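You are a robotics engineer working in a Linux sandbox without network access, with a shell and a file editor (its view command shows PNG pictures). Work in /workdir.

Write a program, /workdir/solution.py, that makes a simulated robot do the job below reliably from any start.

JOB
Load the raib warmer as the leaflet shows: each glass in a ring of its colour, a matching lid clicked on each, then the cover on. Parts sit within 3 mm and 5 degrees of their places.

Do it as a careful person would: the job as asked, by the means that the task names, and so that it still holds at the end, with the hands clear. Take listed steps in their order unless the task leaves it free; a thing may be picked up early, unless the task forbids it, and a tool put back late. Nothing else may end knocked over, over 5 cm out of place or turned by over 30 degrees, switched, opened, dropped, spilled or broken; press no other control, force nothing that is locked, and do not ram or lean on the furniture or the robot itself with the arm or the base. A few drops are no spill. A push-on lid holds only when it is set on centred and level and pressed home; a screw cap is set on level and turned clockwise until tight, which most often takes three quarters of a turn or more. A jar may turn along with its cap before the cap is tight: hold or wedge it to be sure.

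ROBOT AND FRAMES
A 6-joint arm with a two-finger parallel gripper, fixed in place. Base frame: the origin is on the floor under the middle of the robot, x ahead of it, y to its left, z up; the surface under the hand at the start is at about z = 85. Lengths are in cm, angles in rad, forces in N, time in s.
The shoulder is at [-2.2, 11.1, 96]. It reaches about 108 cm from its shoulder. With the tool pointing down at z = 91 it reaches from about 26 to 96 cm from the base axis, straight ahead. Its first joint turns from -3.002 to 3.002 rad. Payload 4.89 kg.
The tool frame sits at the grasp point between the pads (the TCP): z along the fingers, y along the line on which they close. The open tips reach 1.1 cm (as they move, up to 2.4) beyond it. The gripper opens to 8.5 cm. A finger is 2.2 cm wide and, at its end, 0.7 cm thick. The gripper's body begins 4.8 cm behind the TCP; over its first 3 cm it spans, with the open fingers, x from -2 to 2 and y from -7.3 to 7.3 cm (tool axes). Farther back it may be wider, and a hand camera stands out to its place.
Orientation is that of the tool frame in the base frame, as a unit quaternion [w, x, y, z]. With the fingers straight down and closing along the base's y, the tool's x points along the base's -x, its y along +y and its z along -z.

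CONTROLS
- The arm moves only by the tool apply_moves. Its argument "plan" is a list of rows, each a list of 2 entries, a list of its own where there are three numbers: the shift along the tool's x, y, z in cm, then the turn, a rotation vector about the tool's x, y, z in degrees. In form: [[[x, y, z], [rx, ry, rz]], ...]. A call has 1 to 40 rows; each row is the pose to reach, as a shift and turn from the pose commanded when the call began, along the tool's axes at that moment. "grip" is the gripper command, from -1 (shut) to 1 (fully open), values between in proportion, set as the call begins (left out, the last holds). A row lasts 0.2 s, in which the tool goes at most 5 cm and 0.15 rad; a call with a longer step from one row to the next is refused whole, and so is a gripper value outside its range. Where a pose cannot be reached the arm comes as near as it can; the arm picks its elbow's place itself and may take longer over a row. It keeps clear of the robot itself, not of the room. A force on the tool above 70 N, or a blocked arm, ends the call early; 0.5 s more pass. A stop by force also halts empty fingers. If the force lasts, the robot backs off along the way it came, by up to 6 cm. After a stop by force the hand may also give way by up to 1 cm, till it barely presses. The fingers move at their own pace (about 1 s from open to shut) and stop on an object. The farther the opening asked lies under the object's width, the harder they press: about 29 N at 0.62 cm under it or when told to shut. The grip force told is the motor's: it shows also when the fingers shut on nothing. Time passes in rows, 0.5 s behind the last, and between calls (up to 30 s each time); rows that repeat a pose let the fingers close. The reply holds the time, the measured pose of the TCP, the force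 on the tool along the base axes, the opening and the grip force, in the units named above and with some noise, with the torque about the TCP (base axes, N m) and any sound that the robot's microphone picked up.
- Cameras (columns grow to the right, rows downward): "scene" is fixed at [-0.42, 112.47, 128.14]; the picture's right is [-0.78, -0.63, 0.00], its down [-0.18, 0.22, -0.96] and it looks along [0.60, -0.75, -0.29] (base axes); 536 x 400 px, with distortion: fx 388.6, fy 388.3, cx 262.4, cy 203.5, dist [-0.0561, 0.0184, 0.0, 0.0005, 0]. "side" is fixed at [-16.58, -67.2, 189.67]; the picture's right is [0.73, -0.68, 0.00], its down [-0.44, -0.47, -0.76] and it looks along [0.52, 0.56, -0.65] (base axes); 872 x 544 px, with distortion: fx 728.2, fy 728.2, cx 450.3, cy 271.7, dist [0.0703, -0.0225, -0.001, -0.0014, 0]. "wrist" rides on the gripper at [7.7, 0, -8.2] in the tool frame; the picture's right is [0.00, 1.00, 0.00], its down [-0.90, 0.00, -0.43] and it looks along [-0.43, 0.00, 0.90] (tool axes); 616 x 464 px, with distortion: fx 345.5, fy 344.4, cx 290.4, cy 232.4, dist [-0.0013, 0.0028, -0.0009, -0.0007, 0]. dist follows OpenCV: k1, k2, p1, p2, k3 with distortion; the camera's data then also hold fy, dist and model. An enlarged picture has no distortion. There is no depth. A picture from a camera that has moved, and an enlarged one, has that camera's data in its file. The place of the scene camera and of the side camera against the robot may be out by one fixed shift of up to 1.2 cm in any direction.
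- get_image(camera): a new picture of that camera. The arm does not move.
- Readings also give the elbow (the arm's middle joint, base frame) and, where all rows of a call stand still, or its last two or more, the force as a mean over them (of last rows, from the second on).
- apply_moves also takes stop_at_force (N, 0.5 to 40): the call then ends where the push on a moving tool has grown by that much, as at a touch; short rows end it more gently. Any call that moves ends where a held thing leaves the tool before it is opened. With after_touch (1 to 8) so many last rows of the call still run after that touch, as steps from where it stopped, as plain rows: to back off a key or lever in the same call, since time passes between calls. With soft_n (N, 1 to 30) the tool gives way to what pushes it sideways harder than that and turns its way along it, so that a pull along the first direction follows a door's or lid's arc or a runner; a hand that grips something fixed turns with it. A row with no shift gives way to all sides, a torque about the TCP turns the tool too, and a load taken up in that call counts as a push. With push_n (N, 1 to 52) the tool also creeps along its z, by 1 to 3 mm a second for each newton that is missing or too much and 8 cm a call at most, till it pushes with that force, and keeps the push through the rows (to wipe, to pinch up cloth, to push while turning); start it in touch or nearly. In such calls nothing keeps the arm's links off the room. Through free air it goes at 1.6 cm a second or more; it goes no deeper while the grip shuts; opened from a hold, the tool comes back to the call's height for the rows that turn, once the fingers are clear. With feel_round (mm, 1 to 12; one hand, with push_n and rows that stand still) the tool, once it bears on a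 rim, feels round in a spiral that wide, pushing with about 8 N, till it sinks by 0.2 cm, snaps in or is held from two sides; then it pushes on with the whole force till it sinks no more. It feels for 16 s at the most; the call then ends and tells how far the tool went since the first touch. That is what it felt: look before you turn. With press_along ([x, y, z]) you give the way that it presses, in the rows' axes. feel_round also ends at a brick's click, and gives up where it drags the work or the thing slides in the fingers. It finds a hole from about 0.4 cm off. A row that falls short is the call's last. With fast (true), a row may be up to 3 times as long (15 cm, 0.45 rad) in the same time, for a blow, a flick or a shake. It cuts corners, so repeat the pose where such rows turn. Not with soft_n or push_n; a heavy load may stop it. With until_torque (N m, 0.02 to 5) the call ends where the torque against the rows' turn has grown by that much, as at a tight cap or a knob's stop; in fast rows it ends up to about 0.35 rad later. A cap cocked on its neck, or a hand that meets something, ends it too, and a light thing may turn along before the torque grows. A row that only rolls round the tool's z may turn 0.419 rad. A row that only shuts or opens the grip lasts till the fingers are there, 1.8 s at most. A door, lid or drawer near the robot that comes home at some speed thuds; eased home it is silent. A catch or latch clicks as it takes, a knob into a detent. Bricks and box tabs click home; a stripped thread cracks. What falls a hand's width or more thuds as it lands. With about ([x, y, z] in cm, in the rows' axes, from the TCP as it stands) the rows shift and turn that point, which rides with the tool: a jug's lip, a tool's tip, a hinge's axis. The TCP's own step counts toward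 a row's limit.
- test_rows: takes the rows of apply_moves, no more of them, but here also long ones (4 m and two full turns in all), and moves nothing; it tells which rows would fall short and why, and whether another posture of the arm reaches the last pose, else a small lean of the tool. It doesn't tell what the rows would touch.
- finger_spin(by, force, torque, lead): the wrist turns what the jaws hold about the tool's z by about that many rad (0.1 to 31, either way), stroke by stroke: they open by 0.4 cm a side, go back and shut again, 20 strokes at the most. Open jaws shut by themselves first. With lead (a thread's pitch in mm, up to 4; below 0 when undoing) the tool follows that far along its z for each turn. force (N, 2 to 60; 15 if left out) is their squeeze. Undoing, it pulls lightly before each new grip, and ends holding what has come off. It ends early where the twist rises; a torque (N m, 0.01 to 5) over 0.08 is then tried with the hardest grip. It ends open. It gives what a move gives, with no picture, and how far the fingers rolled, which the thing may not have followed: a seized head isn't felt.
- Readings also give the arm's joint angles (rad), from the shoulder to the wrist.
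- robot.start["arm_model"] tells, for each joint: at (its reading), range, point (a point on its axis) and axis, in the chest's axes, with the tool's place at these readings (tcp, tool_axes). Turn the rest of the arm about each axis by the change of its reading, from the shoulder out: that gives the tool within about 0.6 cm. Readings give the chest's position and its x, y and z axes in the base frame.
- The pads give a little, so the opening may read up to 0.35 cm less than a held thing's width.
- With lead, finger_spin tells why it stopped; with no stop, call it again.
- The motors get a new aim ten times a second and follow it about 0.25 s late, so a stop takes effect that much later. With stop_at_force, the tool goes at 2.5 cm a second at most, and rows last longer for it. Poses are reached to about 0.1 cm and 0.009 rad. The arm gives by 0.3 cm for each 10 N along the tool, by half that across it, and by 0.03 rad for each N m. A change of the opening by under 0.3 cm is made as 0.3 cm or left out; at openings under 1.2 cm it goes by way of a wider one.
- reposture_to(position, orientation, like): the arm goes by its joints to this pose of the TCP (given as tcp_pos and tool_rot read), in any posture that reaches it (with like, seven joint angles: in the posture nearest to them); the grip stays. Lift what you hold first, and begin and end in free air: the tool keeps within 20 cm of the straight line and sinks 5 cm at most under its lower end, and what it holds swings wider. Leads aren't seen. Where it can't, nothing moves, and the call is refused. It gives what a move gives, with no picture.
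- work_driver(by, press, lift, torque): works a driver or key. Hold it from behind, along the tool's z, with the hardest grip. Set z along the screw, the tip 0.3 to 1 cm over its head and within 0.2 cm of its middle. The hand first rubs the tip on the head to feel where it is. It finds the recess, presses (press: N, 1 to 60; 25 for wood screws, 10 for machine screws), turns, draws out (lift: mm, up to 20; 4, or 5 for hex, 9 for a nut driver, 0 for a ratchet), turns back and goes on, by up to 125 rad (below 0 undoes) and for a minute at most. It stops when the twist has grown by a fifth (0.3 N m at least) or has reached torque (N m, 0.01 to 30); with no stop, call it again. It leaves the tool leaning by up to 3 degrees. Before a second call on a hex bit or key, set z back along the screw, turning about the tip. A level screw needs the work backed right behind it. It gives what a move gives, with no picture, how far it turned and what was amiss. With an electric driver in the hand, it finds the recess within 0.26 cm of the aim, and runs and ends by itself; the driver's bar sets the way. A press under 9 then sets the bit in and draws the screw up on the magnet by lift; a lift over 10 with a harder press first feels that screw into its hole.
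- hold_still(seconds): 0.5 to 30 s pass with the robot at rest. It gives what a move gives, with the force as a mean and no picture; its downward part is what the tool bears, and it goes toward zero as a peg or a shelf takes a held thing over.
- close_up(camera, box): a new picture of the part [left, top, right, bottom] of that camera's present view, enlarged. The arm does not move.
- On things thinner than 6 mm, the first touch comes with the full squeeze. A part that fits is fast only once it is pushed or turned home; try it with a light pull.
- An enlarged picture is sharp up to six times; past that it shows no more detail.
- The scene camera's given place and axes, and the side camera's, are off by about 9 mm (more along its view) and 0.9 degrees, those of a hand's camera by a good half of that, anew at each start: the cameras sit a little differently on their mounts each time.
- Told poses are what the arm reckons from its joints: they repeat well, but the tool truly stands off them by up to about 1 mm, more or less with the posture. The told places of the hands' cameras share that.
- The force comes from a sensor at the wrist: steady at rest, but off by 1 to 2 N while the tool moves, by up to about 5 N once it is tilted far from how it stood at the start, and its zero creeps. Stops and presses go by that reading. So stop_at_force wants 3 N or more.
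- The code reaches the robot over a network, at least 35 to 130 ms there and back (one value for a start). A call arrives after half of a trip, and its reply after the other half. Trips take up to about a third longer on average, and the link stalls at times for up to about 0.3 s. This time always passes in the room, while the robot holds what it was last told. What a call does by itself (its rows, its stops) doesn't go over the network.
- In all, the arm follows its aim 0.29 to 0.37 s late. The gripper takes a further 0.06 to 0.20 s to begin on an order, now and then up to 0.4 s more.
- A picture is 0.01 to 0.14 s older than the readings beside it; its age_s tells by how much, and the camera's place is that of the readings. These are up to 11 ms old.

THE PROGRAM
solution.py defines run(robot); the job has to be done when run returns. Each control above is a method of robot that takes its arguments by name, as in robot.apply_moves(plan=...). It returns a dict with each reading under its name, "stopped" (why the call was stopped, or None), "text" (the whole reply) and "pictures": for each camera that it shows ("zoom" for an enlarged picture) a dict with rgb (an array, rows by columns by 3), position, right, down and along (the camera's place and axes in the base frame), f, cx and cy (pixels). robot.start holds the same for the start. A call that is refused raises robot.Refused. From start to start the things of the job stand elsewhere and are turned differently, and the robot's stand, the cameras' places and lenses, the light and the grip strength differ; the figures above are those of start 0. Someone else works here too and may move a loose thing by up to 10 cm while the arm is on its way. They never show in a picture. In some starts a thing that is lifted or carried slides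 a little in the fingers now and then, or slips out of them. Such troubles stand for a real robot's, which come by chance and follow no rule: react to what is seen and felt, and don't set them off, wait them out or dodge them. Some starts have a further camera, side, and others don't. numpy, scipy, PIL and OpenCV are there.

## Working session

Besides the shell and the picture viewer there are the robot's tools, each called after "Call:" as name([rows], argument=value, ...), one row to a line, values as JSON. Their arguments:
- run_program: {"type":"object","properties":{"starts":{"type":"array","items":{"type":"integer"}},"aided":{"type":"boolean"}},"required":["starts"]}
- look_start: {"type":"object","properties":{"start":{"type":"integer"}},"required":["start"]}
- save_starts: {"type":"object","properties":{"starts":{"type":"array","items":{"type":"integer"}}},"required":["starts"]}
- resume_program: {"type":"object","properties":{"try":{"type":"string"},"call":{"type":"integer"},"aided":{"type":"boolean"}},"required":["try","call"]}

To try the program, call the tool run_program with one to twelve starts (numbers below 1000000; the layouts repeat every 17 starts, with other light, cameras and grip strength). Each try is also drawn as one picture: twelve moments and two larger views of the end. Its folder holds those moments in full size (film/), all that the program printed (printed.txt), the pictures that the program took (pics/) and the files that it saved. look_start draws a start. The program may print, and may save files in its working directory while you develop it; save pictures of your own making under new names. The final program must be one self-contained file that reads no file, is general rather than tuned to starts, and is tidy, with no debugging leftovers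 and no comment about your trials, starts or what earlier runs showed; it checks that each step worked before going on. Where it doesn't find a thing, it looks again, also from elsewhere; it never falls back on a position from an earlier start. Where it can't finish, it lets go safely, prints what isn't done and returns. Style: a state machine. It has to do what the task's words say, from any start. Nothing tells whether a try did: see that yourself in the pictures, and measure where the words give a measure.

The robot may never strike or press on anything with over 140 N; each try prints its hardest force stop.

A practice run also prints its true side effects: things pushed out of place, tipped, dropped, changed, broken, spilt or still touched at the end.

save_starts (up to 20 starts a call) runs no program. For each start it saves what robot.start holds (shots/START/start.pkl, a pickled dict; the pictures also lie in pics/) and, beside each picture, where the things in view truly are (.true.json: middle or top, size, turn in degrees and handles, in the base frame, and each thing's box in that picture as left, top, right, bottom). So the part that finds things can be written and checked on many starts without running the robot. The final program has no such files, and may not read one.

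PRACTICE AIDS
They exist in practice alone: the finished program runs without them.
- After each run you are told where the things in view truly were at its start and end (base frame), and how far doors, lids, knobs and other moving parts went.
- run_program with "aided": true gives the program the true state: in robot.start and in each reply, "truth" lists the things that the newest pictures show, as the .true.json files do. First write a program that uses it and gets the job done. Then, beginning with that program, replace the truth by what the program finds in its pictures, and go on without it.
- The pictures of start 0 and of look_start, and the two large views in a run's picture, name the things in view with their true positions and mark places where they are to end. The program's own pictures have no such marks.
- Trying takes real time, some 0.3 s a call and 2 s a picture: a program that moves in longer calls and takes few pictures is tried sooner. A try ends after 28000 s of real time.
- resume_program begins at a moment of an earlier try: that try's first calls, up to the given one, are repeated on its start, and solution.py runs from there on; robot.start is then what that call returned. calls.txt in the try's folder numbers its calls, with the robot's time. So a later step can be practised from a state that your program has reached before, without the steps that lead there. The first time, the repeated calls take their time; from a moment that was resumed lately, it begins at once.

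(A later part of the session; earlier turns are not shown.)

```bash
cd /workdir && cat src/c_vision.py
```

```text
# ---------------------------------------------------------------- pictures

def sample(image, pixels, outside=np.nan):
    pixels = pixels.astype(np.float32)
    return cv2.remap(image, pixels[..., 0], pixels[..., 1], cv2.INTER_LINEAR,
                     borderMode=cv2.BORDER_CONSTANT, borderValue=(outside,) * 4)


def told_pose(picture):
    u, _, vt = np.linalg.svd(np.array([picture['right'], picture['down'], picture['along']], float).T)
    return Pose(np.array(picture['position'], float), u @ vt)


class View:
    """A picture of the hand's camera with what the hand hides set to NaN."""

    def __init__(self, picture, mount, tool, gap):
        self.told = told_pose(picture)
        self.focal = np.array([picture['f'], picture.get('fy', picture['f'])], float)
        self.centre = np.array([picture['cx'], picture['cy']], float)
        self.distortion = np.array(picture.get('dist', np.zeros(5)), float)
        self.whole = cv2.GaussianBlur(np.asarray(picture['rgb'], np.float32), (0, 0), 0.7) + 8
        self.tool, self.gap = tool, gap
        self.set_mount(mount)

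    def set_mount(self, mount):
        """Corrects the told place of the camera by a shift and a turn in its own axes."""
        self.camera = self.told @ Pose(mount[:3], turn(mount[3:]))
        self.image = self.whole.copy()
        for box in hand_boxes(self.gap)[:7]:
            self.hide(self.tool.apply(box_points(box, 99)))

    def without(self, things):
        """This view with the things hidden too."""
        view = copy.copy(self)
        view.image = self.image.copy()
        for thing in things:
            view.hide(rim_points(thing))
        return view

    def hide(self, points):
        hull = cv2.convexHull(np.int32(self.project(points)))
        mask = np.zeros(self.image.shape[:2], np.uint8)
        cv2.fillConvexPoly(mask, hull, 1)
        self.image[cv2.dilate(mask, np.ones((5, 5), np.uint8)) > 0] = np.nan

    def project(self, points):
        q = self.camera.local(points)
        depth = np.maximum(q[..., 2], 0.5)
        x, y = q[..., 0] / depth, q[..., 1] / depth
        k1, k2, p1, p2, k3 = self.distortion
        r2 = np.minimum(x * x + y * y, 3)
        k = 1 + r2 * (k1 + r2 * (k2 + r2 * k3))
        return np.stack([x * k + 2 * p1 * x * y + p2 * (r2 + 2 * x * x),
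                         y * k + p1 * (r2 + 2 * y * y) + 2 * p2 * x * y], -1) * self.focal + self.centre

    def colours_at(self, points):
        """Log RGB at the given places."""
        return np.log(sample(self.image, self.project(np.atleast_2d(points))[None])[0])

    def shows(self, point):
        return bool(np.isfinite(self.colours_at(point)).all())

    def carried_to(self, point, z):
        """Where the line of sight through a point meets the level z."""
        sight = point - self.camera.position
        return self.camera.position + sight * (z - self.camera.position[2]) / sight[2]

    def from_above(self, z, cell, reach=45.0):
        """The picture laid out on the level z: its log RGB, and the place of each of them."""
        middle = self.carried_to(self.camera.apply(np.array([0.0, -0.15, 1.0])), z)
        steps = np.arange(-reach, reach, cell)
        x, y = np.meshgrid(middle[0] + steps, middle[1] + steps)
        places = np.dstack([x, y, np.full_like(x, z)])
        return np.log(sample(self.image, self.project(places))), places


# ---------------------------------------------------------------- outlines

def arc(eye, radius, height, side='all', step=0.4, slack=0.0):
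    """Outline rows of a circle: all of it, or its side near to or far from the eye."""
    count = int(2 * np.pi * radius / step)
    angles = (np.arange(count) + 0.5) * 2 * np.pi / count - np.pi
    near = np.cos(angles) * np.hypot(eye[0], eye[1]) > radius
    angles = bearing(eye) + {'all': angles, 'near': angles[near], 'far': angles[~near]}[side]
    cos, sin, zero = np.cos(angles), np.sin(angles), np.zeros(len(angles))
    return np.column_stack([radius * cos, radius * sin, height + zero, -sin, cos, zero, zero, slack + zero])


def flanks(eye, radius, low, high, step=0.4, slack=0.0):
    """Outline rows of the two straight sides of a cylinder's silhouette."""
    distance = np.hypot(eye[0], eye[1])
    return np.array([[*at_height(radius * heading(bearing(eye) + side * np.arccos(radius / distance)), z), 0, 0, side, 0, slack]
                     for side in (-1, 1) for z in np.arange(low + step / 2, high, step) if distance > radius]).reshape(-1, 8)


def drum(eye, radius, low, high):
    """The edges of a solid cylinder that the eye sees."""
    return [arc(eye, radius, high, 'all' if eye[2] > high else 'near'),
            arc(eye, radius, low, 'all' if eye[2] < low else 'near'), flanks(eye, radius, low, high)]


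def ring_centre(index):
    """The foot of a ring in the warmer's frame: 0 to 5 go round from a green one, 6 is the middle."""
    return (RING_PITCH if index < 6 else 0.0) * heading(index * np.pi / 3) + UP * WARMER_FLOOR


def ring_colour(index):
    return 'white' if index == 6 else ('green', 'pink')[index % 2]


def moved(rows, by, sense=0):
    return rows + [*by, 0, 0, 0, sense, 0]


def glass_edges(eye, upright):
    """The edges of a glass: its clear wall and lip, and the filling behind them."""
    slant = angle_between(eye - UP * 6.2, UP)
    if upright and slant < 1.35 and np.linalg.norm(eye) < 18:
        return [arc(eye, 1.92, 6.2, 'near', 0.25), arc(eye, 1.92, 5.7, 'far', 0.25), arc(eye, 2.08, 6.2),
                flanks(eye, 2.21, 0.3, 5.0, slack=0.1), arc(eye, 2.1, 0.3, 'near', 0.2, 0.02),
                arc(eye, 2.28, 0.03, 'near', 0.2, 0.02)]
    if upright and slant < 0.9:
        mouth = np.interp(eye[2], [16, 30], [1.92, 2.03])  # from afar, the lip's two edges blur into one
        return [arc(eye, mouth, 6.2, 'near', 0.25), arc(eye, 1.92, 5.7, 'far', 0.25), arc(eye, 2.08, 6.2, 'far'),
                arc(eye, 2.25, 0.0, 'near'), flanks(eye, 2.28, 0.0, 5.0)]
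    foot, mouth = ('all' if in_sight else 'near' for in_sight in (eye[2] < 0, eye[2] > 6.2))
    return [flanks(eye, 2.21, 0.3, 5.0, slack=0.1), flanks(eye, 2.0, 5.4, 5.9, 0.17, 0.1), arc(eye, 2.2, 0.15, foot, slack=0.14),
            arc(eye, 1.92, 5.72, mouth, slack=0.04), arc(eye, 2.04, 6.2, mouth, slack=0.06)]


def outline(view, kind, pose):
    """The edges of a part that the view has, in the part's frame, as rows of point, tangent, sense and slack.

    The sense is +1 or -1 where the inside is known to be redder or greener than the outside, else 0.
    The slack is how far off the point the edge may show.
    """
    eye = pose.local(view.camera.position)
    if kind == 'warmer':
        edges = [arc(eye, 11.55, WARMER_RIM, step=0.8)]
        for index in range(6):
            centre = at_height(ring_centre(index), 0)
            edges += [moved(arc(eye - centre, RING_RADIUS, height, side), centre, index % 2 * 2 - 1)
                      for height, side in ((RING_TOP, 'far'), (WARMER_FLOOR, 'near'))]
    elif kind == 'glass':
        edges = glass_edges(eye, pose.axis[2] > 0.5)
    elif kind == 'lid':
        edges = drum(eye, 2.48, 0.0, 1.27) + [arc(eye, HOLLOW_RADIUS, 0.0)] * bool(eye[2] < 0)
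    elif kind == 'lids':
        edges = [moved(arc(eye - centre, 2.48, LID_SEAT + 1.27), centre) for centre in map(ring_centre, range(7))]
    elif kind == 'hollow':
        edges = [arc(eye, HOLLOW_RADIUS, 0.0 if eye[2] < 0 else 1.27)]
    else:
        edges = [arc(eye, 1.63, 10.03, step=0.15), arc(eye, 10.95, 0.0, 'near', 0.8),
                 arc(eye, 10.95, 0.65, 'far', 0.8), arc(eye, 10.6, 0.65, 'near', 0.8), arc(eye, 10.6, 0.0, 'far', 0.8)]
    return np.vstack(edges)


def shrunk(values, by):
    return np.sign(values) * np.maximum(np.abs(values) - by, 0)


def pictured(view, pose, rows):
    """The points of an outline, their pixels, and the ways along and across the outline in the picture."""
    points = pose.apply(rows[:, :3])
    pixels = view.project(points)
    along = view.project(pose.apply(rows[:, :3] + 0.01 * rows[:, 3:6])) - pixels
    along /= np.linalg.norm(along, axis=1, keepdims=True) + 1e-9
    return points, pixels, along, np.column_stack([-along[:, 1], along[:, 0]])


def scan(view, things, reach):
    """The things, each shifted sideways to where its outline meets the most edges, the best first."""
    smooth = cv2.GaussianBlur(np.log(view.image), (0, 0), 1.2)
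    down, right = np.gradient(smooth, axis=(0, 1))
    slopes = np.dstack([(a * b).sum(2) for a, b in ((right, right), (right, down), (down, down))])
    steps = np.arange(-reach, reach + 0.01, 0.35)
    shifts = np.array([[x, y, 0.0] for x in steps for y in steps if np.hypot(x, y) < reach])
    rated = []
    for thing in things:
        points, _, _, across = pictured(view, thing.pose, outline(view, thing.kind, thing.pose))
        weights = np.column_stack([across[:, 0] ** 2, 2 * across.prod(1), across[:, 1] ** 2])
        strength = np.sqrt(np.abs((sample(slopes, view.project(points + shifts[:, None])) * weights).sum(2)))
        merits = np.nan_to_num(strength / (strength + 0.03), nan=0.3).mean(1)
        rated.append((merits.max(), replace(thing, pose=thing.pose.shifted(shifts[merits.argmax()]))))
    return [thing for _, thing in sorted(rated, key=lambda pair: -pair[0])]


def match_edges(view, kind, pose, reach):
    """Looks across the part's outline for edges in the picture, about reach cm to either side.

    Gives, for each point of the outline in view, the point, the shift of it that moves its image
    across the outline by one pixel (as a gradient), the pixels to the edge and the edge's strength.
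    """
    rows = outline(view, kind, pose)
    points, pixels, along, across = pictured(view, pose, rows)
    q = view.camera.local(points)
    scale = view.focal[0] / np.maximum(q[:, 2], 1.0)
    spread, slack = max(reach * np.median(scale), 1.0), rows[:, 7] * scale
    width = np.ceil(2 * spread + np.median(slack))
    steps = np.arange(-width - 1.5, width + 1.6, 0.5)
    line = pixels[:, None] + steps[None, :, None] * across[:, None]
    profile = sum(sample(view.image, line + side * along[:, None]) for side in (-1.2, 0.0, 1.2)) / 3
    brightness = np.nan_to_num(profile, nan=100.0).mean((1, 2), keepdims=True)
    drop = (profile[:, :-4] - profile[:, 4:]) / brightness
    strength = np.where(rows[:, 6:7] == 0, np.linalg.norm(drop, axis=2), rows[:, 6:7] * (drop[..., 0] - drop[..., 1]))
    seen = np.isfinite(strength[:, strength.shape[1] // 2])
    strength = np.maximum(np.nan_to_num(strength, nan=9.0), 0)
    before, here, after = strength[:, :-2], strength[:, 1:-1], strength[:, 2:]
    offsets = steps[3:-3]
    peak = (here >= before) & (here > after) & (here < 9.0)
    merit = peak * here / (here + 0.2) * np.exp(-0.5 * (shrunk(offsets, slack[:, None]) / spread) ** 2)
    best = (np.arange(len(rows)), merit.argmax(1))
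    bend = np.minimum(before[best] - 2 * here[best] + after[best], -1e-6)
    offset = shrunk(offsets[best[1]] + 0.25 * np.clip((before[best] - after[best]) / bend, -1, 1), slack)
    depth_term = -(across * q[:, :2]).sum(1) / np.maximum(q[:, 2], 1.0)
    gradient = scale[:, None] * np.column_stack([across, depth_term]) @ view.camera.axes.T
    return points[seen], gradient[seen], offset[seen], (here[best] * peak[best])[seen]


def edge_support(view, kind, pose):
    """The share of the outline that lies on edges of the picture; NaN if too little is in view."""
    _, gradient, offset, strength = match_edges(view, kind, pose, 0.05)
    if len(offset) < (0.15 if kind in ('warmer', 'lids') else 0.4) * len(outline(view, kind, pose)):
        return np.nan
    tolerance = np.maximum(1.0, 0.07 * np.linalg.norm(gradient, axis=1))
    return float(np.mean((np.abs(offset) < tolerance) * np.clip((strength - 0.03) / 0.05, 0, 1)))


def freedoms(shifts=(), turns=()):
    """The ways in which a fit may move a part, each as long as it is likely to go."""
    return np.array([[*shift, 0, 0, 0] for shift in shifts] + [[0, 0, 0, *way] for way in turns], float)


def edge_equations(view, kind, pose, reach):
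    """Weighted linear equations for the shift and the turn that bring the outline onto the edges."""
    points, gradient, offset, strength = match_edges(view, kind, pose, reach)
    spread = np.maximum(0.6 * reach * np.linalg.norm(gradient, axis=1), 0.6)
    weight = np.sqrt(np.clip((strength - 0.02) / 0.1, 0, 1) / (1 + (offset / spread) ** 2)) / (3 * spread)
    return points, gradient * weight[:, None], offset * weight


def fit(thing, views, ways, reaches=(0.5, 0.4, 0.3, 0.2, 0.12, 0.08, 0.05, 0.05)):
    """The thing, moved in the given ways so that its outline lies on the edges in the views."""
    start, pivot = thing.pose, thing.middle
    amounts, pose = np.zeros(len(ways)), thing.pose
    for reach in reaches:
        rows, targets = [np.eye(len(ways))], [-amounts]
        for view in views:
            points, gradient, offset = edge_equations(view, thing.kind, pose, reach)
            arm = points - pivot - (amounts @ ways)[:3]
            rows.append(np.hstack([gradient, np.cross(arm, gradient)]) @ ways.T)
            targets.append(offset)
        amounts = amounts + np.linalg.lstsq(np.vstack(rows), np.concatenate(targets), rcond=None)[0]
        motion = amounts @ ways
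        spin = turn(motion[3:])
        pose = Pose(pivot + motion[:3] + spin @ (start.position - pivot), spin @ start.axes)
    return replace(thing, pose=pose)


# ---------------------------------------------------------------- the warmer

def spot_warmer(view, counter):
    """The warmer by the pattern of its green and pink rings, or None."""
    cell = 0.3
    colours, places = view.from_above(counter + BOARD_THICKNESS + RING_TOP, cell)
    red, green, blue = np.nan_to_num(colours).transpose(2, 0, 1)
    tints = [np.clip((np.minimum(green - red, green - blue) - 0.05) / 0.2, 0, 1),
             np.clip(np.minimum(red - green - 0.3, 4 * (blue - green + 0.05)) / 0.3, 0, 1)]
    radius = np.hypot(*np.meshgrid(np.arange(-12, 13) * cell, np.arange(-12, 13) * cell))
    wall, hole = np.abs(radius - 2.55) < 0.4, radius < 1.0
    rings = [np.clip(cv2.filter2D(tint, -1, wall / wall.sum() - 0.7 * hole / hole.sum()), 0, 0.5) for tint in tints]
    best, found = 1.6, None
    for yaw in np.radians(np.arange(0, 120, 3)):
        shifts = [np.round(-RING_PITCH * heading(yaw + index * np.pi / 3) / cell).astype(int) for index in range(6)]
        votes = sum(np.roll(rings[index % 2], (dy, dx), (0, 1)) for index, (dx, dy, _) in enumerate(shifts))
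        if votes.max() > best:
            best = votes.max()
            found = Thing('warmer', Pose(places.reshape(-1, 3)[votes.argmax()] - UP * RING_TOP, turn(UP * yaw)))
    return found


def calibrate(views, sightings):
    """The camera's mount and the warmer that explain the rings in all views at once."""
    mount, pose = np.zeros(6), sightings[0].pose
    spread = np.array([1.0] * 3 + [0.02] * 3 + [99.0, 99.0, 0.5, 9.0])
    tops = np.array([at_height(ring_centre(index), RING_TOP) for index in range(6)])
    spotted = [view.project(seen.pose.apply(tops)) for view, seen in zip(views, sightings)]
    level = pose.position[2]
    for reach in (None, None, None, 0.4, 0.3, 0.2, 0.15, 0.1, 0.08, 0.05, 0.05, 0.05):
        rows, targets = [np.diag(1 / spread)], [-np.r_[mount, 0, 0, pose.position[2] - level, 0] / spread]
        for view, pixels in zip(views, spotted):
            if reach is None:
                points = pose.apply(tops)
                miss = min((np.roll(pixels, by, 0) - view.project(points) for by in (0, 2, 4)), key=np.linalg.norm)
                slopes = np.stack([view.project(points + 0.01 * way) - view.project(points) for way in np.eye(3)], -1)
                points, gradient, offset = points.repeat(2, 0), slopes.reshape(-1, 3) / 0.03, miss.ravel() / 3
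            else:
                points, gradient, offset = edge_equations(view, 'warmer', pose, reach)
            rows.append(np.hstack([-gradient @ view.told.axes,
                                   -np.cross(points - view.camera.position, gradient) @ view.told.axes,
                                   gradient, np.cross(points - pose.position, gradient)[:, 2:]]))
            targets.append(offset)
        step = np.linalg.lstsq(np.vstack(rows), np.concatenate(targets), rcond=None)[0]
        mount, pose = mount + step[:6], Pose(pose.position + step[6:9], turn(UP * step[9]) @ pose.axes)
        for view in views:
            view.set_mount(mount)
    support = np.nanmean([edge_support(view, 'warmer', pose) for view in views])
    return mount, Thing('warmer', pose, support=support)
```

```bash
cd /workdir && cat src/d_find.py
```

```text
# ---------------------------------------------------------------- the counter and the board

PAINT_LEEWAY = 0.08


def tints(colours):
    """Log RGB as redness, blueness and brightness."""
    red, green, blue = np.moveaxis(colours, -1, 0)
    return red - green, blue - green, green


def counter_colour(views):
    """The log RGB of the grey counter, against which all colours are told."""
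    colours = np.log(np.vstack([view.image[::4, ::4].reshape(-1, 3) for view in views]))
    red, blue, bright = tints(colours)
    return np.median(colours[(np.abs(red - 0.1) < 0.14) & (np.abs(blue + 0.13) < 0.13) & (bright > 4.6)], axis=0)


def best_run(values):
    """The sum, first index and end of the stretch of the values with the greatest sum."""
    sums = np.r_[0, np.cumsum(values - 0.01)]
    gains = sums - np.minimum.accumulate(sums)
    end = int(gains.argmax())
    return gains[end], int(sums[:end + 1].argmin()), end


class Ground:
    """A map of where the pictures showed bare counter, the wooden board, or something else."""
    CELL = 0.5

    def __init__(self, warmer, white):
        self.white, self.leeway = white, PAINT_LEEWAY
        self.counter = warmer.pose.position[2] - BOARD_THICKNESS
        self.centre = at_height(warmer.pose.position, self.counter)
        steps = np.arange(-75, 75, self.CELL)
        x, y = np.meshgrid(steps, steps)
        self.places = np.dstack([x, y, 0 * x]) + self.centre
        self.seen, self.wood, self.bare = (np.zeros(x.shape) for _ in range(3))
        self.board, self.board_half = None, None

    def add(self, view):
        sight = self.places - view.camera.position
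        steep = np.hypot(sight[..., 0], sight[..., 1]) < -1.2 * sight[..., 2]
        red, blue, bright = tints(np.log(sample(view.image, view.project(self.places))) - self.white)
        self.seen += steep & np.isfinite(red)
        self.bare += steep & (np.hypot(red, blue) < 0.09) & (np.abs(bright + 0.15) < 0.45)
        red, blue, bright = tints(np.log(sample(view.image, view.project(self.places + UP * BOARD_THICKNESS))) - self.white)
        self.wood += steep & (np.abs(red - 0.24) < 0.13) & (np.abs(blue + 0.35) < 0.15) & (bright > -1.1)

    def fit_board(self):
        """Fits the rectangle of the board; its x axis runs along it, its y axis away from the robot."""
        offsets = self.places - self.centre
        under_warmer = np.hypot(offsets[..., 0], offsets[..., 1]) < SIZE['warmer'][0] + 1
        used = (self.wood + self.bare > 0) & ~under_warmer
        points, votes = offsets[used], np.where(self.wood[used] >= self.bare[used], 1.0, -0.5)

        def stretch(direction, chosen):
            bins = np.round((points[chosen] @ direction + 110) / 0.25).astype(int)
            total, first, end = best_run(np.bincount(bins, votes[chosen], 880))
            return total, (first - 0.5) * 0.25 - 110, (end - 0.5) * 0.25 - 110

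        def strip(yaw):
            across = heading(yaw + np.pi / 2)
            return stretch(across, np.abs(points @ across) < 24)

        yaw = max(np.radians(np.arange(0, 180, 3)), key=lambda angle: strip(angle)[0])
        yaw = max(yaw + np.radians(np.arange(-3, 3, 0.2)), key=lambda angle: strip(angle)[0])
        yaw += np.pi * (heading(yaw + np.pi / 2) @ self.centre < 0)
        _, right, left = strip(yaw)
        sideways = points @ heading(yaw + np.pi / 2)
        _, back, front = stretch(heading(yaw), (sideways > right) & (sideways < left))
        self.board = Pose(self.centre, turn(UP * yaw)) @ Pose(np.array([back + front, right + left, 0]) / 2, np.eye(3))
        self.board_half = np.array([front - back, left - right]) / 2

    def off_board(self, points):
        """How far points lie outside the board's rectangle; below zero on it."""
        return (np.abs(self.board.local(points)[..., :2]) - self.board_half).max(-1)

    def near_edge(self, point, within):
        return abs(self.off_board(point)) < within

    def behind(self, points):
        """How far points reach into the room behind the board, where tall things stand."""
        points = self.board.local(points)
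        return (points[..., 1] - self.board_half[1] - np.interp(points[..., 2], [20, 32], [0, 11])).max()

    def surveyed(self, points):
        """Which points lie over the board or over the strip of counter in front of it."""
        along, across, _ = self.board.local(points).T
        return (np.abs(along) < self.board_half[0]) & (across < self.board_half[1]) & (across > -self.board_half[1] - 22)

    def level(self, point):
        return self.counter + (BOARD_THICKNESS if self.off_board(point) < 0 else 0.0)


# ---------------------------------------------------------------- finding the parts

# Log RGB against the counter: of a part's top, and of a filling behind its glass wall.
PAINT = {('glass', 'white'): (0.42, 0.42, 0.40), ('glass', 'pink'): (0.43, 0.12, 0.23),
         ('glass', 'green'): (0.18, 0.31, -0.02), ('wall', 'white'): (0.3, 0.3, 0.29),
         ('wall', 'pink'): (0.27, 0.06, 0.14), ('wall', 'green'): (0.1, 0.22, 0.03),
         ('lid', 'white'): (0.40, 0.41, 0.43), ('lid', 'pink'): (0.33, -0.5, -0.1),
         ('lid', 'green'): (-0.7, -0.05, -0.56), ('cover', ''): (-0.45, -0.3, -0.18)}
SIDEWAYS = np.eye(3)[:2]
# Shares of an outline that lie on edges, from which on a part counts as seen, as likely and as sure.
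SEEN, LIKELY, SURE = 0.5, 0.6, 0.7


def face(thing):
    """Which face of the part shows its colour from above, and points on it."""
    if thing.lying:
        return 'wall', thing.pose.apply(np.outer(np.linspace(1.5, 4.5, 9), UP)) + UP * 1.5
    radius, height = {'glass': (1.0, 5.7), 'lid': (1.5, 1.3), 'cover': (0.9, 10.1)}[thing.kind]
    return thing.kind, thing.pose.apply(np.array([at_height(radius * heading(angle), height) for angle in np.arange(9) * 0.7]))


def paint_misfits(colour, white):
    """How unlike each paint a colour is, allowing for shade, sheen and an overexposed picture."""
    gain, sheen = (v.reshape(-1, 1) for v in np.meshgrid(np.arange(-0.9, 0.75, 0.05), np.arange(0, 0.5, 0.06)))
    misfits = {}
    for key, paint in PAINT.items():
        shown = np.minimum(white + gain + np.log((1 - sheen) * np.exp(paint) + sheen * 1.3), np.log(263))
        misfits[key] = np.min(np.linalg.norm(shown - colour, axis=1) + 0.06 * np.abs(gain[:, 0]) + 0.08 * sheen[:, 0])
    return misfits


def paint_of(thing, views, white):
    """The colour's name that suits the thing best in these views, and its misfit.

    Gloss makes any paint look white from some side, so white has to show in more of the views.
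    """
    shown, points = face(thing)
    colours = [view.colours_at(points) for view in views]
    misfits = [paint_misfits(np.nanmedian(c, axis=0), white) for c in colours if np.isfinite(c[:, 0]).sum() > 3]
    if not misfits:
        return '', np.inf
    overall = {colour: np.quantile([m[kind, colour] for m in misfits], 0.7 if colour == 'white' else 0.3)
               for kind, colour in PAINT if kind == shown}
    return min(overall.items(), key=lambda item: item[1])


def blobs(view, ground):
    """Places, on a level just over the counter, of even patches that stand out all round."""
    cell = 0.25
    colours, places = view.from_above(ground.counter + 4, cell, 36)
    red, blue, bright = tints(colours)
    image = np.dstack([red, blue, 0.6 * bright])
    hidden = np.isnan(red)
    filled = np.nan_to_num(image)
    disc = cv2.getStructuringElement(cv2.MORPH_ELLIPSE, (9, 9)).astype(np.float32)
    smooth = cv2.GaussianBlur(filled, (0, 0), 0.8)
    mean = cv2.filter2D(smooth, -1, disc / disc.sum())
    unevenness = np.sqrt(np.abs(cv2.filter2D(smooth ** 2, -1, disc / disc.sum()) - mean ** 2).sum(2))
    smooth[hidden] = np.nan
    shifts = [np.round(3.2 * heading(angle) / cell).astype(int) for angle in np.arange(12) * np.pi / 6]
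    contrasts = np.sort([np.linalg.norm(np.roll(smooth, shift[:2], (0, 1)) - mean, axis=2) for shift in shifts], axis=0)
    score = np.nan_to_num(contrasts[2] + 0 * contrasts[6]) / (unevenness + 0.04)
    score[cv2.dilate(np.uint8(hidden), np.uint8(disc)) > 0] = 0
    peaks = (score > 1.0) & (score == cv2.dilate(score, np.ones((13, 13), np.uint8)))
    return list(zip(score[peaks], places[peaks], cv2.medianBlur(np.nan_to_num(colours), 5)[peaks]))


def ways_of(thing):
    """How a fit may move a part that rests somewhere."""
    shifts = [*SIDEWAYS * 3.0, UP * 0.7]
    if thing.kind == 'lid':
        return freedoms(shifts, SIDEWAYS * 0.3)
    if thing.lying:
        return freedoms(shifts, [UP * 0.5, unit(np.cross(UP, thing.pose.axis)) * 0.05])
    return freedoms(shifts, SIDEWAYS * 0.02)


def mean_support(views, kind, pose):
    supports = np.array([edge_support(view, kind, pose) for view in views])
    return float(np.nanmean(supports)) if np.isfinite(supports).any() else 0.0


def best_fit(thing, views, ways, tries, enough=0.85):
    """The fit that begins at the thing, or a clearly better one that begins shifted and turned by one of the tries."""
    fits = []
    for motion in [np.zeros(6), *tries, *-tries]:
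        spin = turn(motion[3:])
        start = Pose(thing.middle + motion[:3] + spin @ (thing.pose.position - thing.middle), spin @ thing.pose.axes)
        fitted = fit(replace(thing, pose=start), views, ways, (0.3, 0.2, 0.15, 0.1, 0.07, 0.05, 0.05))
        fits.append(replace(fitted, support=mean_support(views, thing.kind, fitted.pose)))
        if fits[-1].support > enough:
            break
    return max(fits, key=lambda fitted: fitted.support + (1 - enough) / 3 * (fitted is fits[0]))


def right_way_round(thing, views):
    """The thing; a lid is turned over if the views show its hollow on the other side."""
    votes = [(edge_support(view, 'hollow', thing.pose) - 0.55) * np.sign(thing.pose.local(view.camera.position)[2])
             for view in views if thing.kind == 'lid']
    return thing.turned_over() if np.nansum(votes) > 0 else thing


def refine(thing, views, ground):
    """The part's pose from these views; a part that stands flat on the ground is put exactly so."""
    if thing.kind == 'lid':
        tries = freedoms([UP * 0.4], SIDEWAYS * 0.3)
    elif thing.lying:
        tries = freedoms([thing.pose.axis * 0.5, UP * 0.4], [UP * 0.15])
    else:
        tries = freedoms(SIDEWAYS * 0.25)
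    thing = best_fit(thing, views, ways_of(thing), tries)
    flat = replace(thing, pose=Pose(at_height(thing.middle, ground.level(thing.middle)), np.eye(3)))
    if abs(thing.pose.axis[2]) > 0.95 and abs(thing.middle[2] - flat.middle[2]) < 0.5:
        flat = flat.turned_over() if thing.pose.axis[2] < 0 else flat
        flat = best_fit(flat, views, freedoms(SIDEWAYS), freedoms(SIDEWAYS * 0.2))
        if flat.support > thing.support - 0.15:
            return flat
    return thing


def refine_both_ways(thing, views, ground):
    """As refine, for a part whose top may be at the other end."""
    starts = [thing, thing.turned_over()] if thing.lying or thing.kind == 'lid' else [thing]
    fits = [refine(start, views, ground) for start in starts]
    return right_way_round(max(fits, key=lambda fitted: fitted.support), views)


def middles(view, place, height, ground, perches):
    """Where a point seen at the place may be, this high over a perch (its top and its radius), or else the ground."""
    if not perches:
        return [view.carried_to(place, ground.level(view.carried_to(place, ground.counter + height + 0.6)) + height)]
    perched = [(view.carried_to(place, top[2] + height), top, radius) for top, radius in perches]
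    return [point for point, top, radius in perched if flat_distance(point, top) < radius]


def standing_guesses(kind, view, place, ground, perches):
    """Upright parts whose top would show at the place."""
    height = {'glass': 5.9, 'lid': 1.0, 'cover': 10.0}[kind]
    return [Thing(kind, Pose(point - UP * height, np.eye(3))) for point in middles(view, place, height, ground, perches)]


def tipped_guesses(kind, view, place, ground, perches):
    """The glasses on their side, or the lids leaning on something, that suit the edges round the place best."""
    if kind == 'glass':
        height, axes = SIZE[kind][0], [heading(angle) for angle in np.arange(12) * np.pi / 12]
    else:
        height, axes = 1.0, [unit(UP + 0.45 * heading(angle)) for angle in np.arange(8) * np.pi / 4]
    guesses = [Thing(kind, Pose(point - SIZE[kind][1] / 2 * axis, frame_along(axis)))
               for point in middles(view, place, height, ground, perches) for axis in axes]
    best = scan(view, guesses, 3.2)[:2] if guesses else []
    return best + [guess.turned_over() for guess in best if guess.lying]


def judge(thing, views, ground):
    """The thing with its colour, the views that show it and how well they do."""
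    rated = [(edge_support(view, thing.kind, thing.pose), view) for view in views]
    rated = sorted((pair for pair in rated if np.isfinite(pair[0])), key=lambda pair: -pair[0])
    if not rated:
        return replace(thing, views=[], support=0.0)
    showing = [view for support, view in rated if support > 0.7 * rated[0][0]][:4]
    colour, misfit = paint_of(thing, showing, ground.white)
    support = np.mean([support for support, _ in rated[:3]]) - 3 * max(misfit - ground.leeway, 0) - 0.1 * thing.lying
    return replace(thing, colour=colour, views=showing, support=float(support))


def nearest_views(views, point, count=4):
    return sorted((view for view in views if view.shows(point)),
                  key=lambda view: np.linalg.norm(view.camera.position - point))[:count]


def try_guesses(guesses, view, views, ground):
    """What becomes of the guesses that suit one view best, when they are fitted to the other views too."""
    rough = [judge(fit(guess, [view], ways_of(guess), (0.5, 0.4, 0.25, 0.12)), [view], ground) for guess in guesses]
    found = []
    for guess in sorted(rough, key=lambda thing: -thing.support)[:3]:
        if guess.support > 0.35 and not any(thing.support > SURE for thing in found):
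            near = nearest_views(views, guess.middle)
            thing = judge(fit(guess, near, ways_of(guess)), near, ground)
            if thing.support > 0.4:
                found.append(judge(refine(thing, thing.views[:3], ground), near, ground))
    return found


def distinct(things):
    """The things, the best supported first, without those that take the room of a better one."""
    kept = []
    for thing in sorted(things, key=lambda thing: -thing.support):
        if all(np.linalg.norm(thing.top - other.top) > 3.0 and np.linalg.norm(thing.middle - other.middle) > 3.0
               for other in kept):
            kept.append(thing)
    return kept


def find_things(views, ground, names, searched, possible, perches=()):
    """The possible parts that the views show at the searched places; the search ends when all names are found."""
    found = []
    spots = [(score, place, colour, view) for view in views if names for score, place, colour in blobs(view, ground)]
    for _, place, colour, view in sorted(spots, key=lambda spot: -spot[0]):
        sure = [thing for thing in found if thing.support > SURE]
        missing = Counter(names) - Counter(thing.name for thing in sure)
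        if not searched(place) or any(flat_distance(view.carried_to(place, point[2]), point) < 2.4 for thing in sure
                                      for point in (thing.top, thing.middle, thing.pose.position)):
            continue
        faces = {shown for (shown, paint), misfit in paint_misfits(colour, ground.white).items()
                 if misfit < ground.leeway + 0.08 and name_of('glass' if shown == 'wall' else shown, paint) in missing}
        guesses = [guess for kind in SIZE if kind in faces for guess in standing_guesses(kind, view, place, ground, perches)]
        new = try_guesses(filter(possible, guesses), view, views, ground)
        for shown, kind in (('wall', 'glass'), ('lid', 'lid')):
            if shown in faces and (kind == 'glass' or ground.near_edge(place, 7)) and not any(t.support > SURE for t in new):
                new += try_guesses(filter(possible, tipped_guesses(kind, view, place, ground, perches)), view, views, ground)
        found = distinct(found + [thing for thing in new
                                  if thing.support > SEEN and searched(thing.middle) and possible(thing)])
    return found
```

```bash
cd /workdir && cat src/e_arm.py src/f_plan.py
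```

```text
# ---------------------------------------------------------------- the arm

UPPER_ARM, FOREARM, SIDE_OFFSET, WRIST_LINK, TOOL_LENGTH = 42.5, 39.2, 13.3, 10.0, 24.2
SHORTEST_REACH, LONGEST_REACH, ROLL_LIMIT = 22.5, 80.6, 2.98
LINK_RADIUS = 4.5


class Trouble(Exception):
    """A step did not go as it should."""


class Arm:
    """Moves the tool, and knows which poses the arm reaches with its elbow up."""

    def __init__(self, robot):
        self.robot = robot
        self.shoulder = np.array(robot.start['chest position'], float) + robot.start['arm_model']['point'][0]
        self.take(robot.start)
        self.tool_from_camera = told_pose(robot.start['pictures']['wrist']).inverse() @ self.pose

    def take(self, reply):
        w, x, y, z = reply['tool_rot']
        self.pose = Pose(np.array(reply['tcp_pos'], float), Rotation.from_quat([x, y, z, w]).as_matrix())
        self.gap = reply['finger_gap']
        self.reply = reply

    def posture(self, pose):
        """First joint, distance and height of the forearm's end, and the wrist's pitch, swing and roll."""
        wrist = pose.position - TOOL_LENGTH * pose.axis - self.shoulder
        swivel = bearing(wrist) - np.arcsin(min(SIDE_OFFSET / np.hypot(wrist[0], wrist[1]), 1.0))
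        ahead, left = heading(swivel), heading(swivel + np.pi / 2)
        link = unit(np.cross(pose.axis, left))
        end = wrist - WRIST_LINK * link
        roll = np.arctan2(pose.axes[:, 0] @ np.cross(link, pose.axis), -pose.axes[:, 0] @ link)
        return np.array([swivel, end @ ahead, end[2], np.arctan2(link[2], link @ ahead),
                         angle_between(pose.axis, left), roll])

    def pose_of(self, posture):
        swivel, distance, height, pitch, swing, roll = posture
        ahead, left = heading(swivel), heading(swivel + np.pi / 2)
        link = np.cos(pitch) * ahead + np.sin(pitch) * UP
        axis = np.cos(swing) * left + np.sin(swing) * np.cross(left, link)
        x = np.sin(roll) * np.cross(link, axis) - np.cos(roll) * link
        wrist = self.shoulder + distance * ahead + height * UP + SIDE_OFFSET * left + WRIST_LINK * link
        return Pose(wrist + TOOL_LENGTH * axis, np.column_stack([x, np.cross(axis, x), axis]))

    def reaches(self, pose):
        _, distance, height, _, swing, roll = self.posture(pose)
        return (distance > SHORTEST_REACH and np.hypot(distance, height) < LONGEST_REACH and abs(roll) < ROLL_LIMIT
                and abs(swing - np.pi / 2) < 1.15)

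    def within_reach(self, pose):
        """The pose, moved toward the robot or away from it as far as the arm's length asks."""
        swivel, distance, height = self.posture(pose)[:3]
        farthest = np.sqrt((LONGEST_REACH + 0.3) ** 2 - height ** 2)
        return pose.shifted((np.clip(distance, SHORTEST_REACH - 0.3, farthest) - distance) * heading(swivel))

    def links(self, pose):
        """Centres of balls that fill the wrist and the forearm."""
        swivel, distance, height, pitch = self.posture(pose)[:4]
        ahead, left = heading(swivel), heading(swivel + np.pi / 2)
        link = np.cos(pitch) * ahead + np.sin(pitch) * UP
        span = np.hypot(distance, height)
        rise = np.arctan2(height, distance) + np.arccos(
            np.clip((span ** 2 + UPPER_ARM ** 2 - FOREARM ** 2) / (2 * span * UPPER_ARM), -1, 1))
        elbow = self.shoulder + UPPER_ARM * (np.cos(rise) * ahead + np.sin(rise) * UP)
        end = self.shoulder + distance * ahead + height * UP
        corner = end + SIDE_OFFSET * left
        return np.vstack([np.linspace(elbow, end, 10), np.linspace(end - 3 * left, corner, 5),
                          np.linspace(corner - 3 * link, corner + WRIST_LINK * link, 4),
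                          np.linspace(corner + WRIST_LINK * link, pose.position - 16 * pose.axis, 3)])

    def follow(self, poses, **options):
        """Goes through the poses, with the rows cut to length. True if nothing stopped the tool."""
        path = [self.pose]
        for pose in poses:
            step = path[-1].inverse() @ pose
            spin = Rotation.from_matrix(step.axes).as_rotvec()
            count = int(max(np.linalg.norm(step.position) / 4.2, np.linalg.norm(spin) / 0.13)) + 1
            path += [path[-1] @ Pose(step.position * share, turn(spin * share))
                     for share in np.arange(1, count + 1) / count]
        for first in range(1, len(path), 22):
            steps = [self.pose.inverse() @ pose for pose in path[first:first + 22]]
            plan = [[step.position.tolist(), Rotation.from_matrix(step.axes).as_rotvec(degrees=True).tolist()]
                    for step in steps]
            self.take(self.robot.apply_moves(plan=plan, **options))
            if self.reply['stopped']:
                return False
            if np.linalg.norm(path[first:first + 22][-1].position - self.pose.position) > 3:
                raise Trouble('the arm fell short of its way')
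        return True

    def move(self, *poses, warily=False):
        """Goes through free air and comes to rest; warily, it stops at a light touch."""
        if not self.follow([*poses, poses[-1]], **({'stop_at_force': 7} if warily else {})):
            raise Trouble(f"the arm was stopped ({self.reply['stopped']})")

    def rise(self, by):
        self.move(self.within_reach(self.pose.shifted(UP * by)))

    def feel_down(self, pose, force, gently):
        """Lowers the tool to the pose, the last cm of the way gently. True if it met something."""
        gently = min(gently, self.pose.position[2] - pose.position[2])
        heights = np.linspace(gently, 0, int(np.clip(gently / 0.15, 1, 17)) + 1)
        return not self.follow([pose.shifted(UP * height) for height in heights], stop_at_force=force)

    def feel_round(self, force):
        """Feels round for the opening on whose rim the held part bears, and pushes it in."""
        self.take(self.robot.apply_moves(plan=[[[0, 0, 0], [0, 0, 0]]] * 2, push_n=force, feel_round=4,
                                         press_along=(-UP @ self.pose.axes).tolist()))

    def way_to(self, goal):
        """Poses along the straight line to the goal, on which the wrist's joints turn evenly."""
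        first, last = self.posture(self.pose), self.posture(goal)
        count = int(max(np.linalg.norm(goal.position - self.pose.position) / 3.5, np.abs(last - first)[3:].sum() / 0.11))
        for share in np.linspace(0, 1, count + 2):
            position = self.pose.position + share * (goal.position - self.pose.position)
            posture = first + share * (last - first)
            posture[0] = self.posture(Pose(position, self.pose_of(posture).axes))[0]
            yield Pose(position, self.pose_of(posture).axes)

    def picture(self):
        """A picture of the hand's camera, whose place also tells where the tool has settled."""
        picture = self.robot.get_image(camera='wrist')['pictures']['wrist']
        self.pose = told_pose(picture) @ self.tool_from_camera
        return picture

    def set_gap(self, gap):
        self.take(self.robot.apply_moves(plan=[[[0, 0, 0], [0, 0, 0]]], grip=min(2 * gap / FULL_GAP - 1, 1.0)))

    def heard(self, *sounds):
        return any(line.startswith('heard') and sound in line
                   for line in self.reply['text'].split('\n') for sound in sounds)


# ---------------------------------------------------------------- where the hand fits

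GRIP_WIDTH = {'glass': 4.6, 'lid': 5.0, 'cover': 3.4}
HOVER, HEADROOM = 7.5, 1.7
# How much lower than it was taken a part may come to hang if it slides in the fingers, beyond the headroom.
SLIDE = {'glass': 1.2, 'lid': 0.0, 'cover': 0.0}
MOST_LEAN, MOST_SHORTFALL = 1.16, 1.5
# The greatest angles between the tool and a part's axis at which the part can go straight into its
# place, and at which it can be set down to end upright.
PITCHES = {'glass': (0.45, 0.9), 'lid': (0.75, 2.46), 'cover': (0.45, 0.7)}
# The tilts in degrees and the heights at which a part may be let go, the best first.
# From a tilt of up to 65 degrees a lid tips onto its foot.
PARKINGS = {'glass': ((0, 0), (90, 0)),
            'lid': ((0, 0), (25, 0), (45, 0), (55, 0), (55, 1), (55, 2), (60, 2), (55, 3), (60, 3), (65, 3), (180, 0)),
            'cover': ((0, 0),)}


def hand_points(gap):
    """Points on the fingers, and on the rest of the hand."""
    boxes = hand_boxes(gap)
    return (np.vstack([box_points(box, 0.8) for box in boxes[:6]]),
            np.vstack([box_points(box, 1.8) for box in boxes[6:]]))


def solids(things):
    """The things as cylinders: rows of foot, axis, radius and height."""
    return np.array([[*thing.pose.position, *thing.pose.axis, *size] for thing in things for size in drums(thing.kind)])


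def drums(kind):
    radius, height = SIZE[kind]
    return [(radius, DOME_HEIGHT), (KNOB_RADIUS, height)] if kind == 'cover' else [(radius, height)]


def rim_points(thing):
    """Points round the foot and the top of a thing."""
    return thing.pose.apply(np.array([at_height(radius * heading(angle), z) for radius, height in drums(thing.kind)
                                      for z in (0, height) for angle in np.arange(16) * np.pi / 8]))


def gap_to(points, cylinders):
    """The least distance from the points to the cylinders; below zero inside one."""
    offsets = points[:, None] - cylinders[:, :3]
    along = np.einsum('pcx,cx->pc', offsets, cylinders[:, 3:6])
    out = np.sqrt(np.abs(np.einsum('pcx,pcx->pc', offsets, offsets) - along ** 2)) - cylinders[:, 6]
    over = np.abs(along - cylinders[:, 7] / 2) - cylinders[:, 7] / 2
    return np.where((out > 0) & (over > 0), np.hypot(out, over), np.maximum(out, over)).min()


def grasps(thing):
    """Tool poses that take the thing across its axis, the fingers closing on a level line."""
    thing = thing.turned_over() if thing.pose.axis[2] < -0.7 else thing
    axis = thing.pose.axis
    level = unit(np.cross(UP, axis)) if thing.tilt > 0.03 else unit(np.cross(axis, [1.0, 0.0, 0.0]))
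    base = Pose(thing.pose.position, np.column_stack([np.cross(level, axis), level, axis]))
    tip = tip_reach(GRIP_WIDTH[thing.kind])
    for pitch in np.radians(np.arange(-150, 151, 5)):
        axes = turn([0, pitch, 0]) @ DOWN
        if thing.kind == 'lid' and thing.tilt < 0.8:
            position = -axes @ [np.clip(-1.2 * pitch, -0.6, 0.6), 0, tip - 0.55]
            position[2] = 0.2 + tip * np.cos(pitch) + 1.1 * abs(np.sin(pitch))
        else:
            height = {'glass': 4.25 - 0.4 * abs(pitch), 'lid': 0.65, 'cover': 9.3 + 0.5 * abs(pitch)}[thing.kind]
            position = UP * height - axes[:, 2] * (tip - 1.2)
        for spin in np.radians(np.arange(0, 360, 10)):
            tool = base @ Pose(np.zeros(3), turn(UP * spin)) @ Pose(position, axes)
            if abs(tool.axes[2, 1]) < 0.2 and angle_between(tool.axis, -UP) < MOST_LEAN:
                yield tool


def resting(kind, spot, tilt):
    """The pose of a part that touches the level of the spot, over it, tipped about the y axis."""
    radius, height = SIZE[kind]
    axes = turn([0.0, tilt, 0.0])
    return Pose(spot + UP * (radius * abs(np.sin(tilt)) + height / 2 * abs(np.cos(tilt))) - axes[:, 2] * height / 2, axes)


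class Planner:
    """Chooses among tool poses the one that is in reach and keeps the hand and the arm clearest."""

    def __init__(self, arm, ground, things, gap):
        self.arm, self.ground = arm, ground
        self.cylinders = solids(things)
        self.fingers, self.body = hand_points(gap)

    def over_ground(self, points):
        height = points[:, 2] - self.ground.counter
        return np.minimum(height, np.maximum(self.ground.off_board(points), height - BOARD_THICKNESS)).min()

    def shortfall(self, tool):
        """By how much the hand and the arm come nearer to something than they should."""
        fingers, body, links = tool.apply(self.fingers), tool.apply(self.body), self.arm.links(tool)
        room = [gap_to(fingers, self.cylinders) - 0.5, self.over_ground(fingers) - 0.2,
                gap_to(body, self.cylinders) - 1.0, self.over_ground(body) - 1.0,
                gap_to(links, self.cylinders) - LINK_RADIUS - 1.0, self.over_ground(links) - LINK_RADIUS - 1.0]
        return -sum(min(gap, 0) for gap in room)

    def overhang(self, tool):
        """How much farther than the work the hand reaches behind the board or past its ends, where other things stand."""
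        points = tool.apply(np.vstack([self.fingers, self.body]))
        local, work = self.ground.board.local(points), self.ground.board.local(tool.position)
        past_ends = np.abs(local[:, 0]) - max(self.ground.board_half[0], abs(work[0]) + 2) - 0.3 * local[:, 2]
        return max(self.ground.behind(points) - max(self.ground.behind(tool.position) + 3.5, 0), past_ends.max(), 0)

    def best(self, options):
        """Of pairs of tool pose and cost, the best pose and its shortfall."""
        least, choice = np.inf, (None, np.inf)
        for tool, cost in sorted(options, key=lambda option: option[1]):
            if cost >= least:
                break
            if self.arm.reaches(tool) and self.arm.reaches(tool.shifted(UP * 4)):
                shortfall = self.shortfall(tool)
                cost += 4 * shortfall + 0.4 * self.overhang(tool) + 0.1 * abs(self.arm.posture(tool)[5])
                if cost < least:
                    least, choice = cost, (tool, shortfall)
        return choice
```

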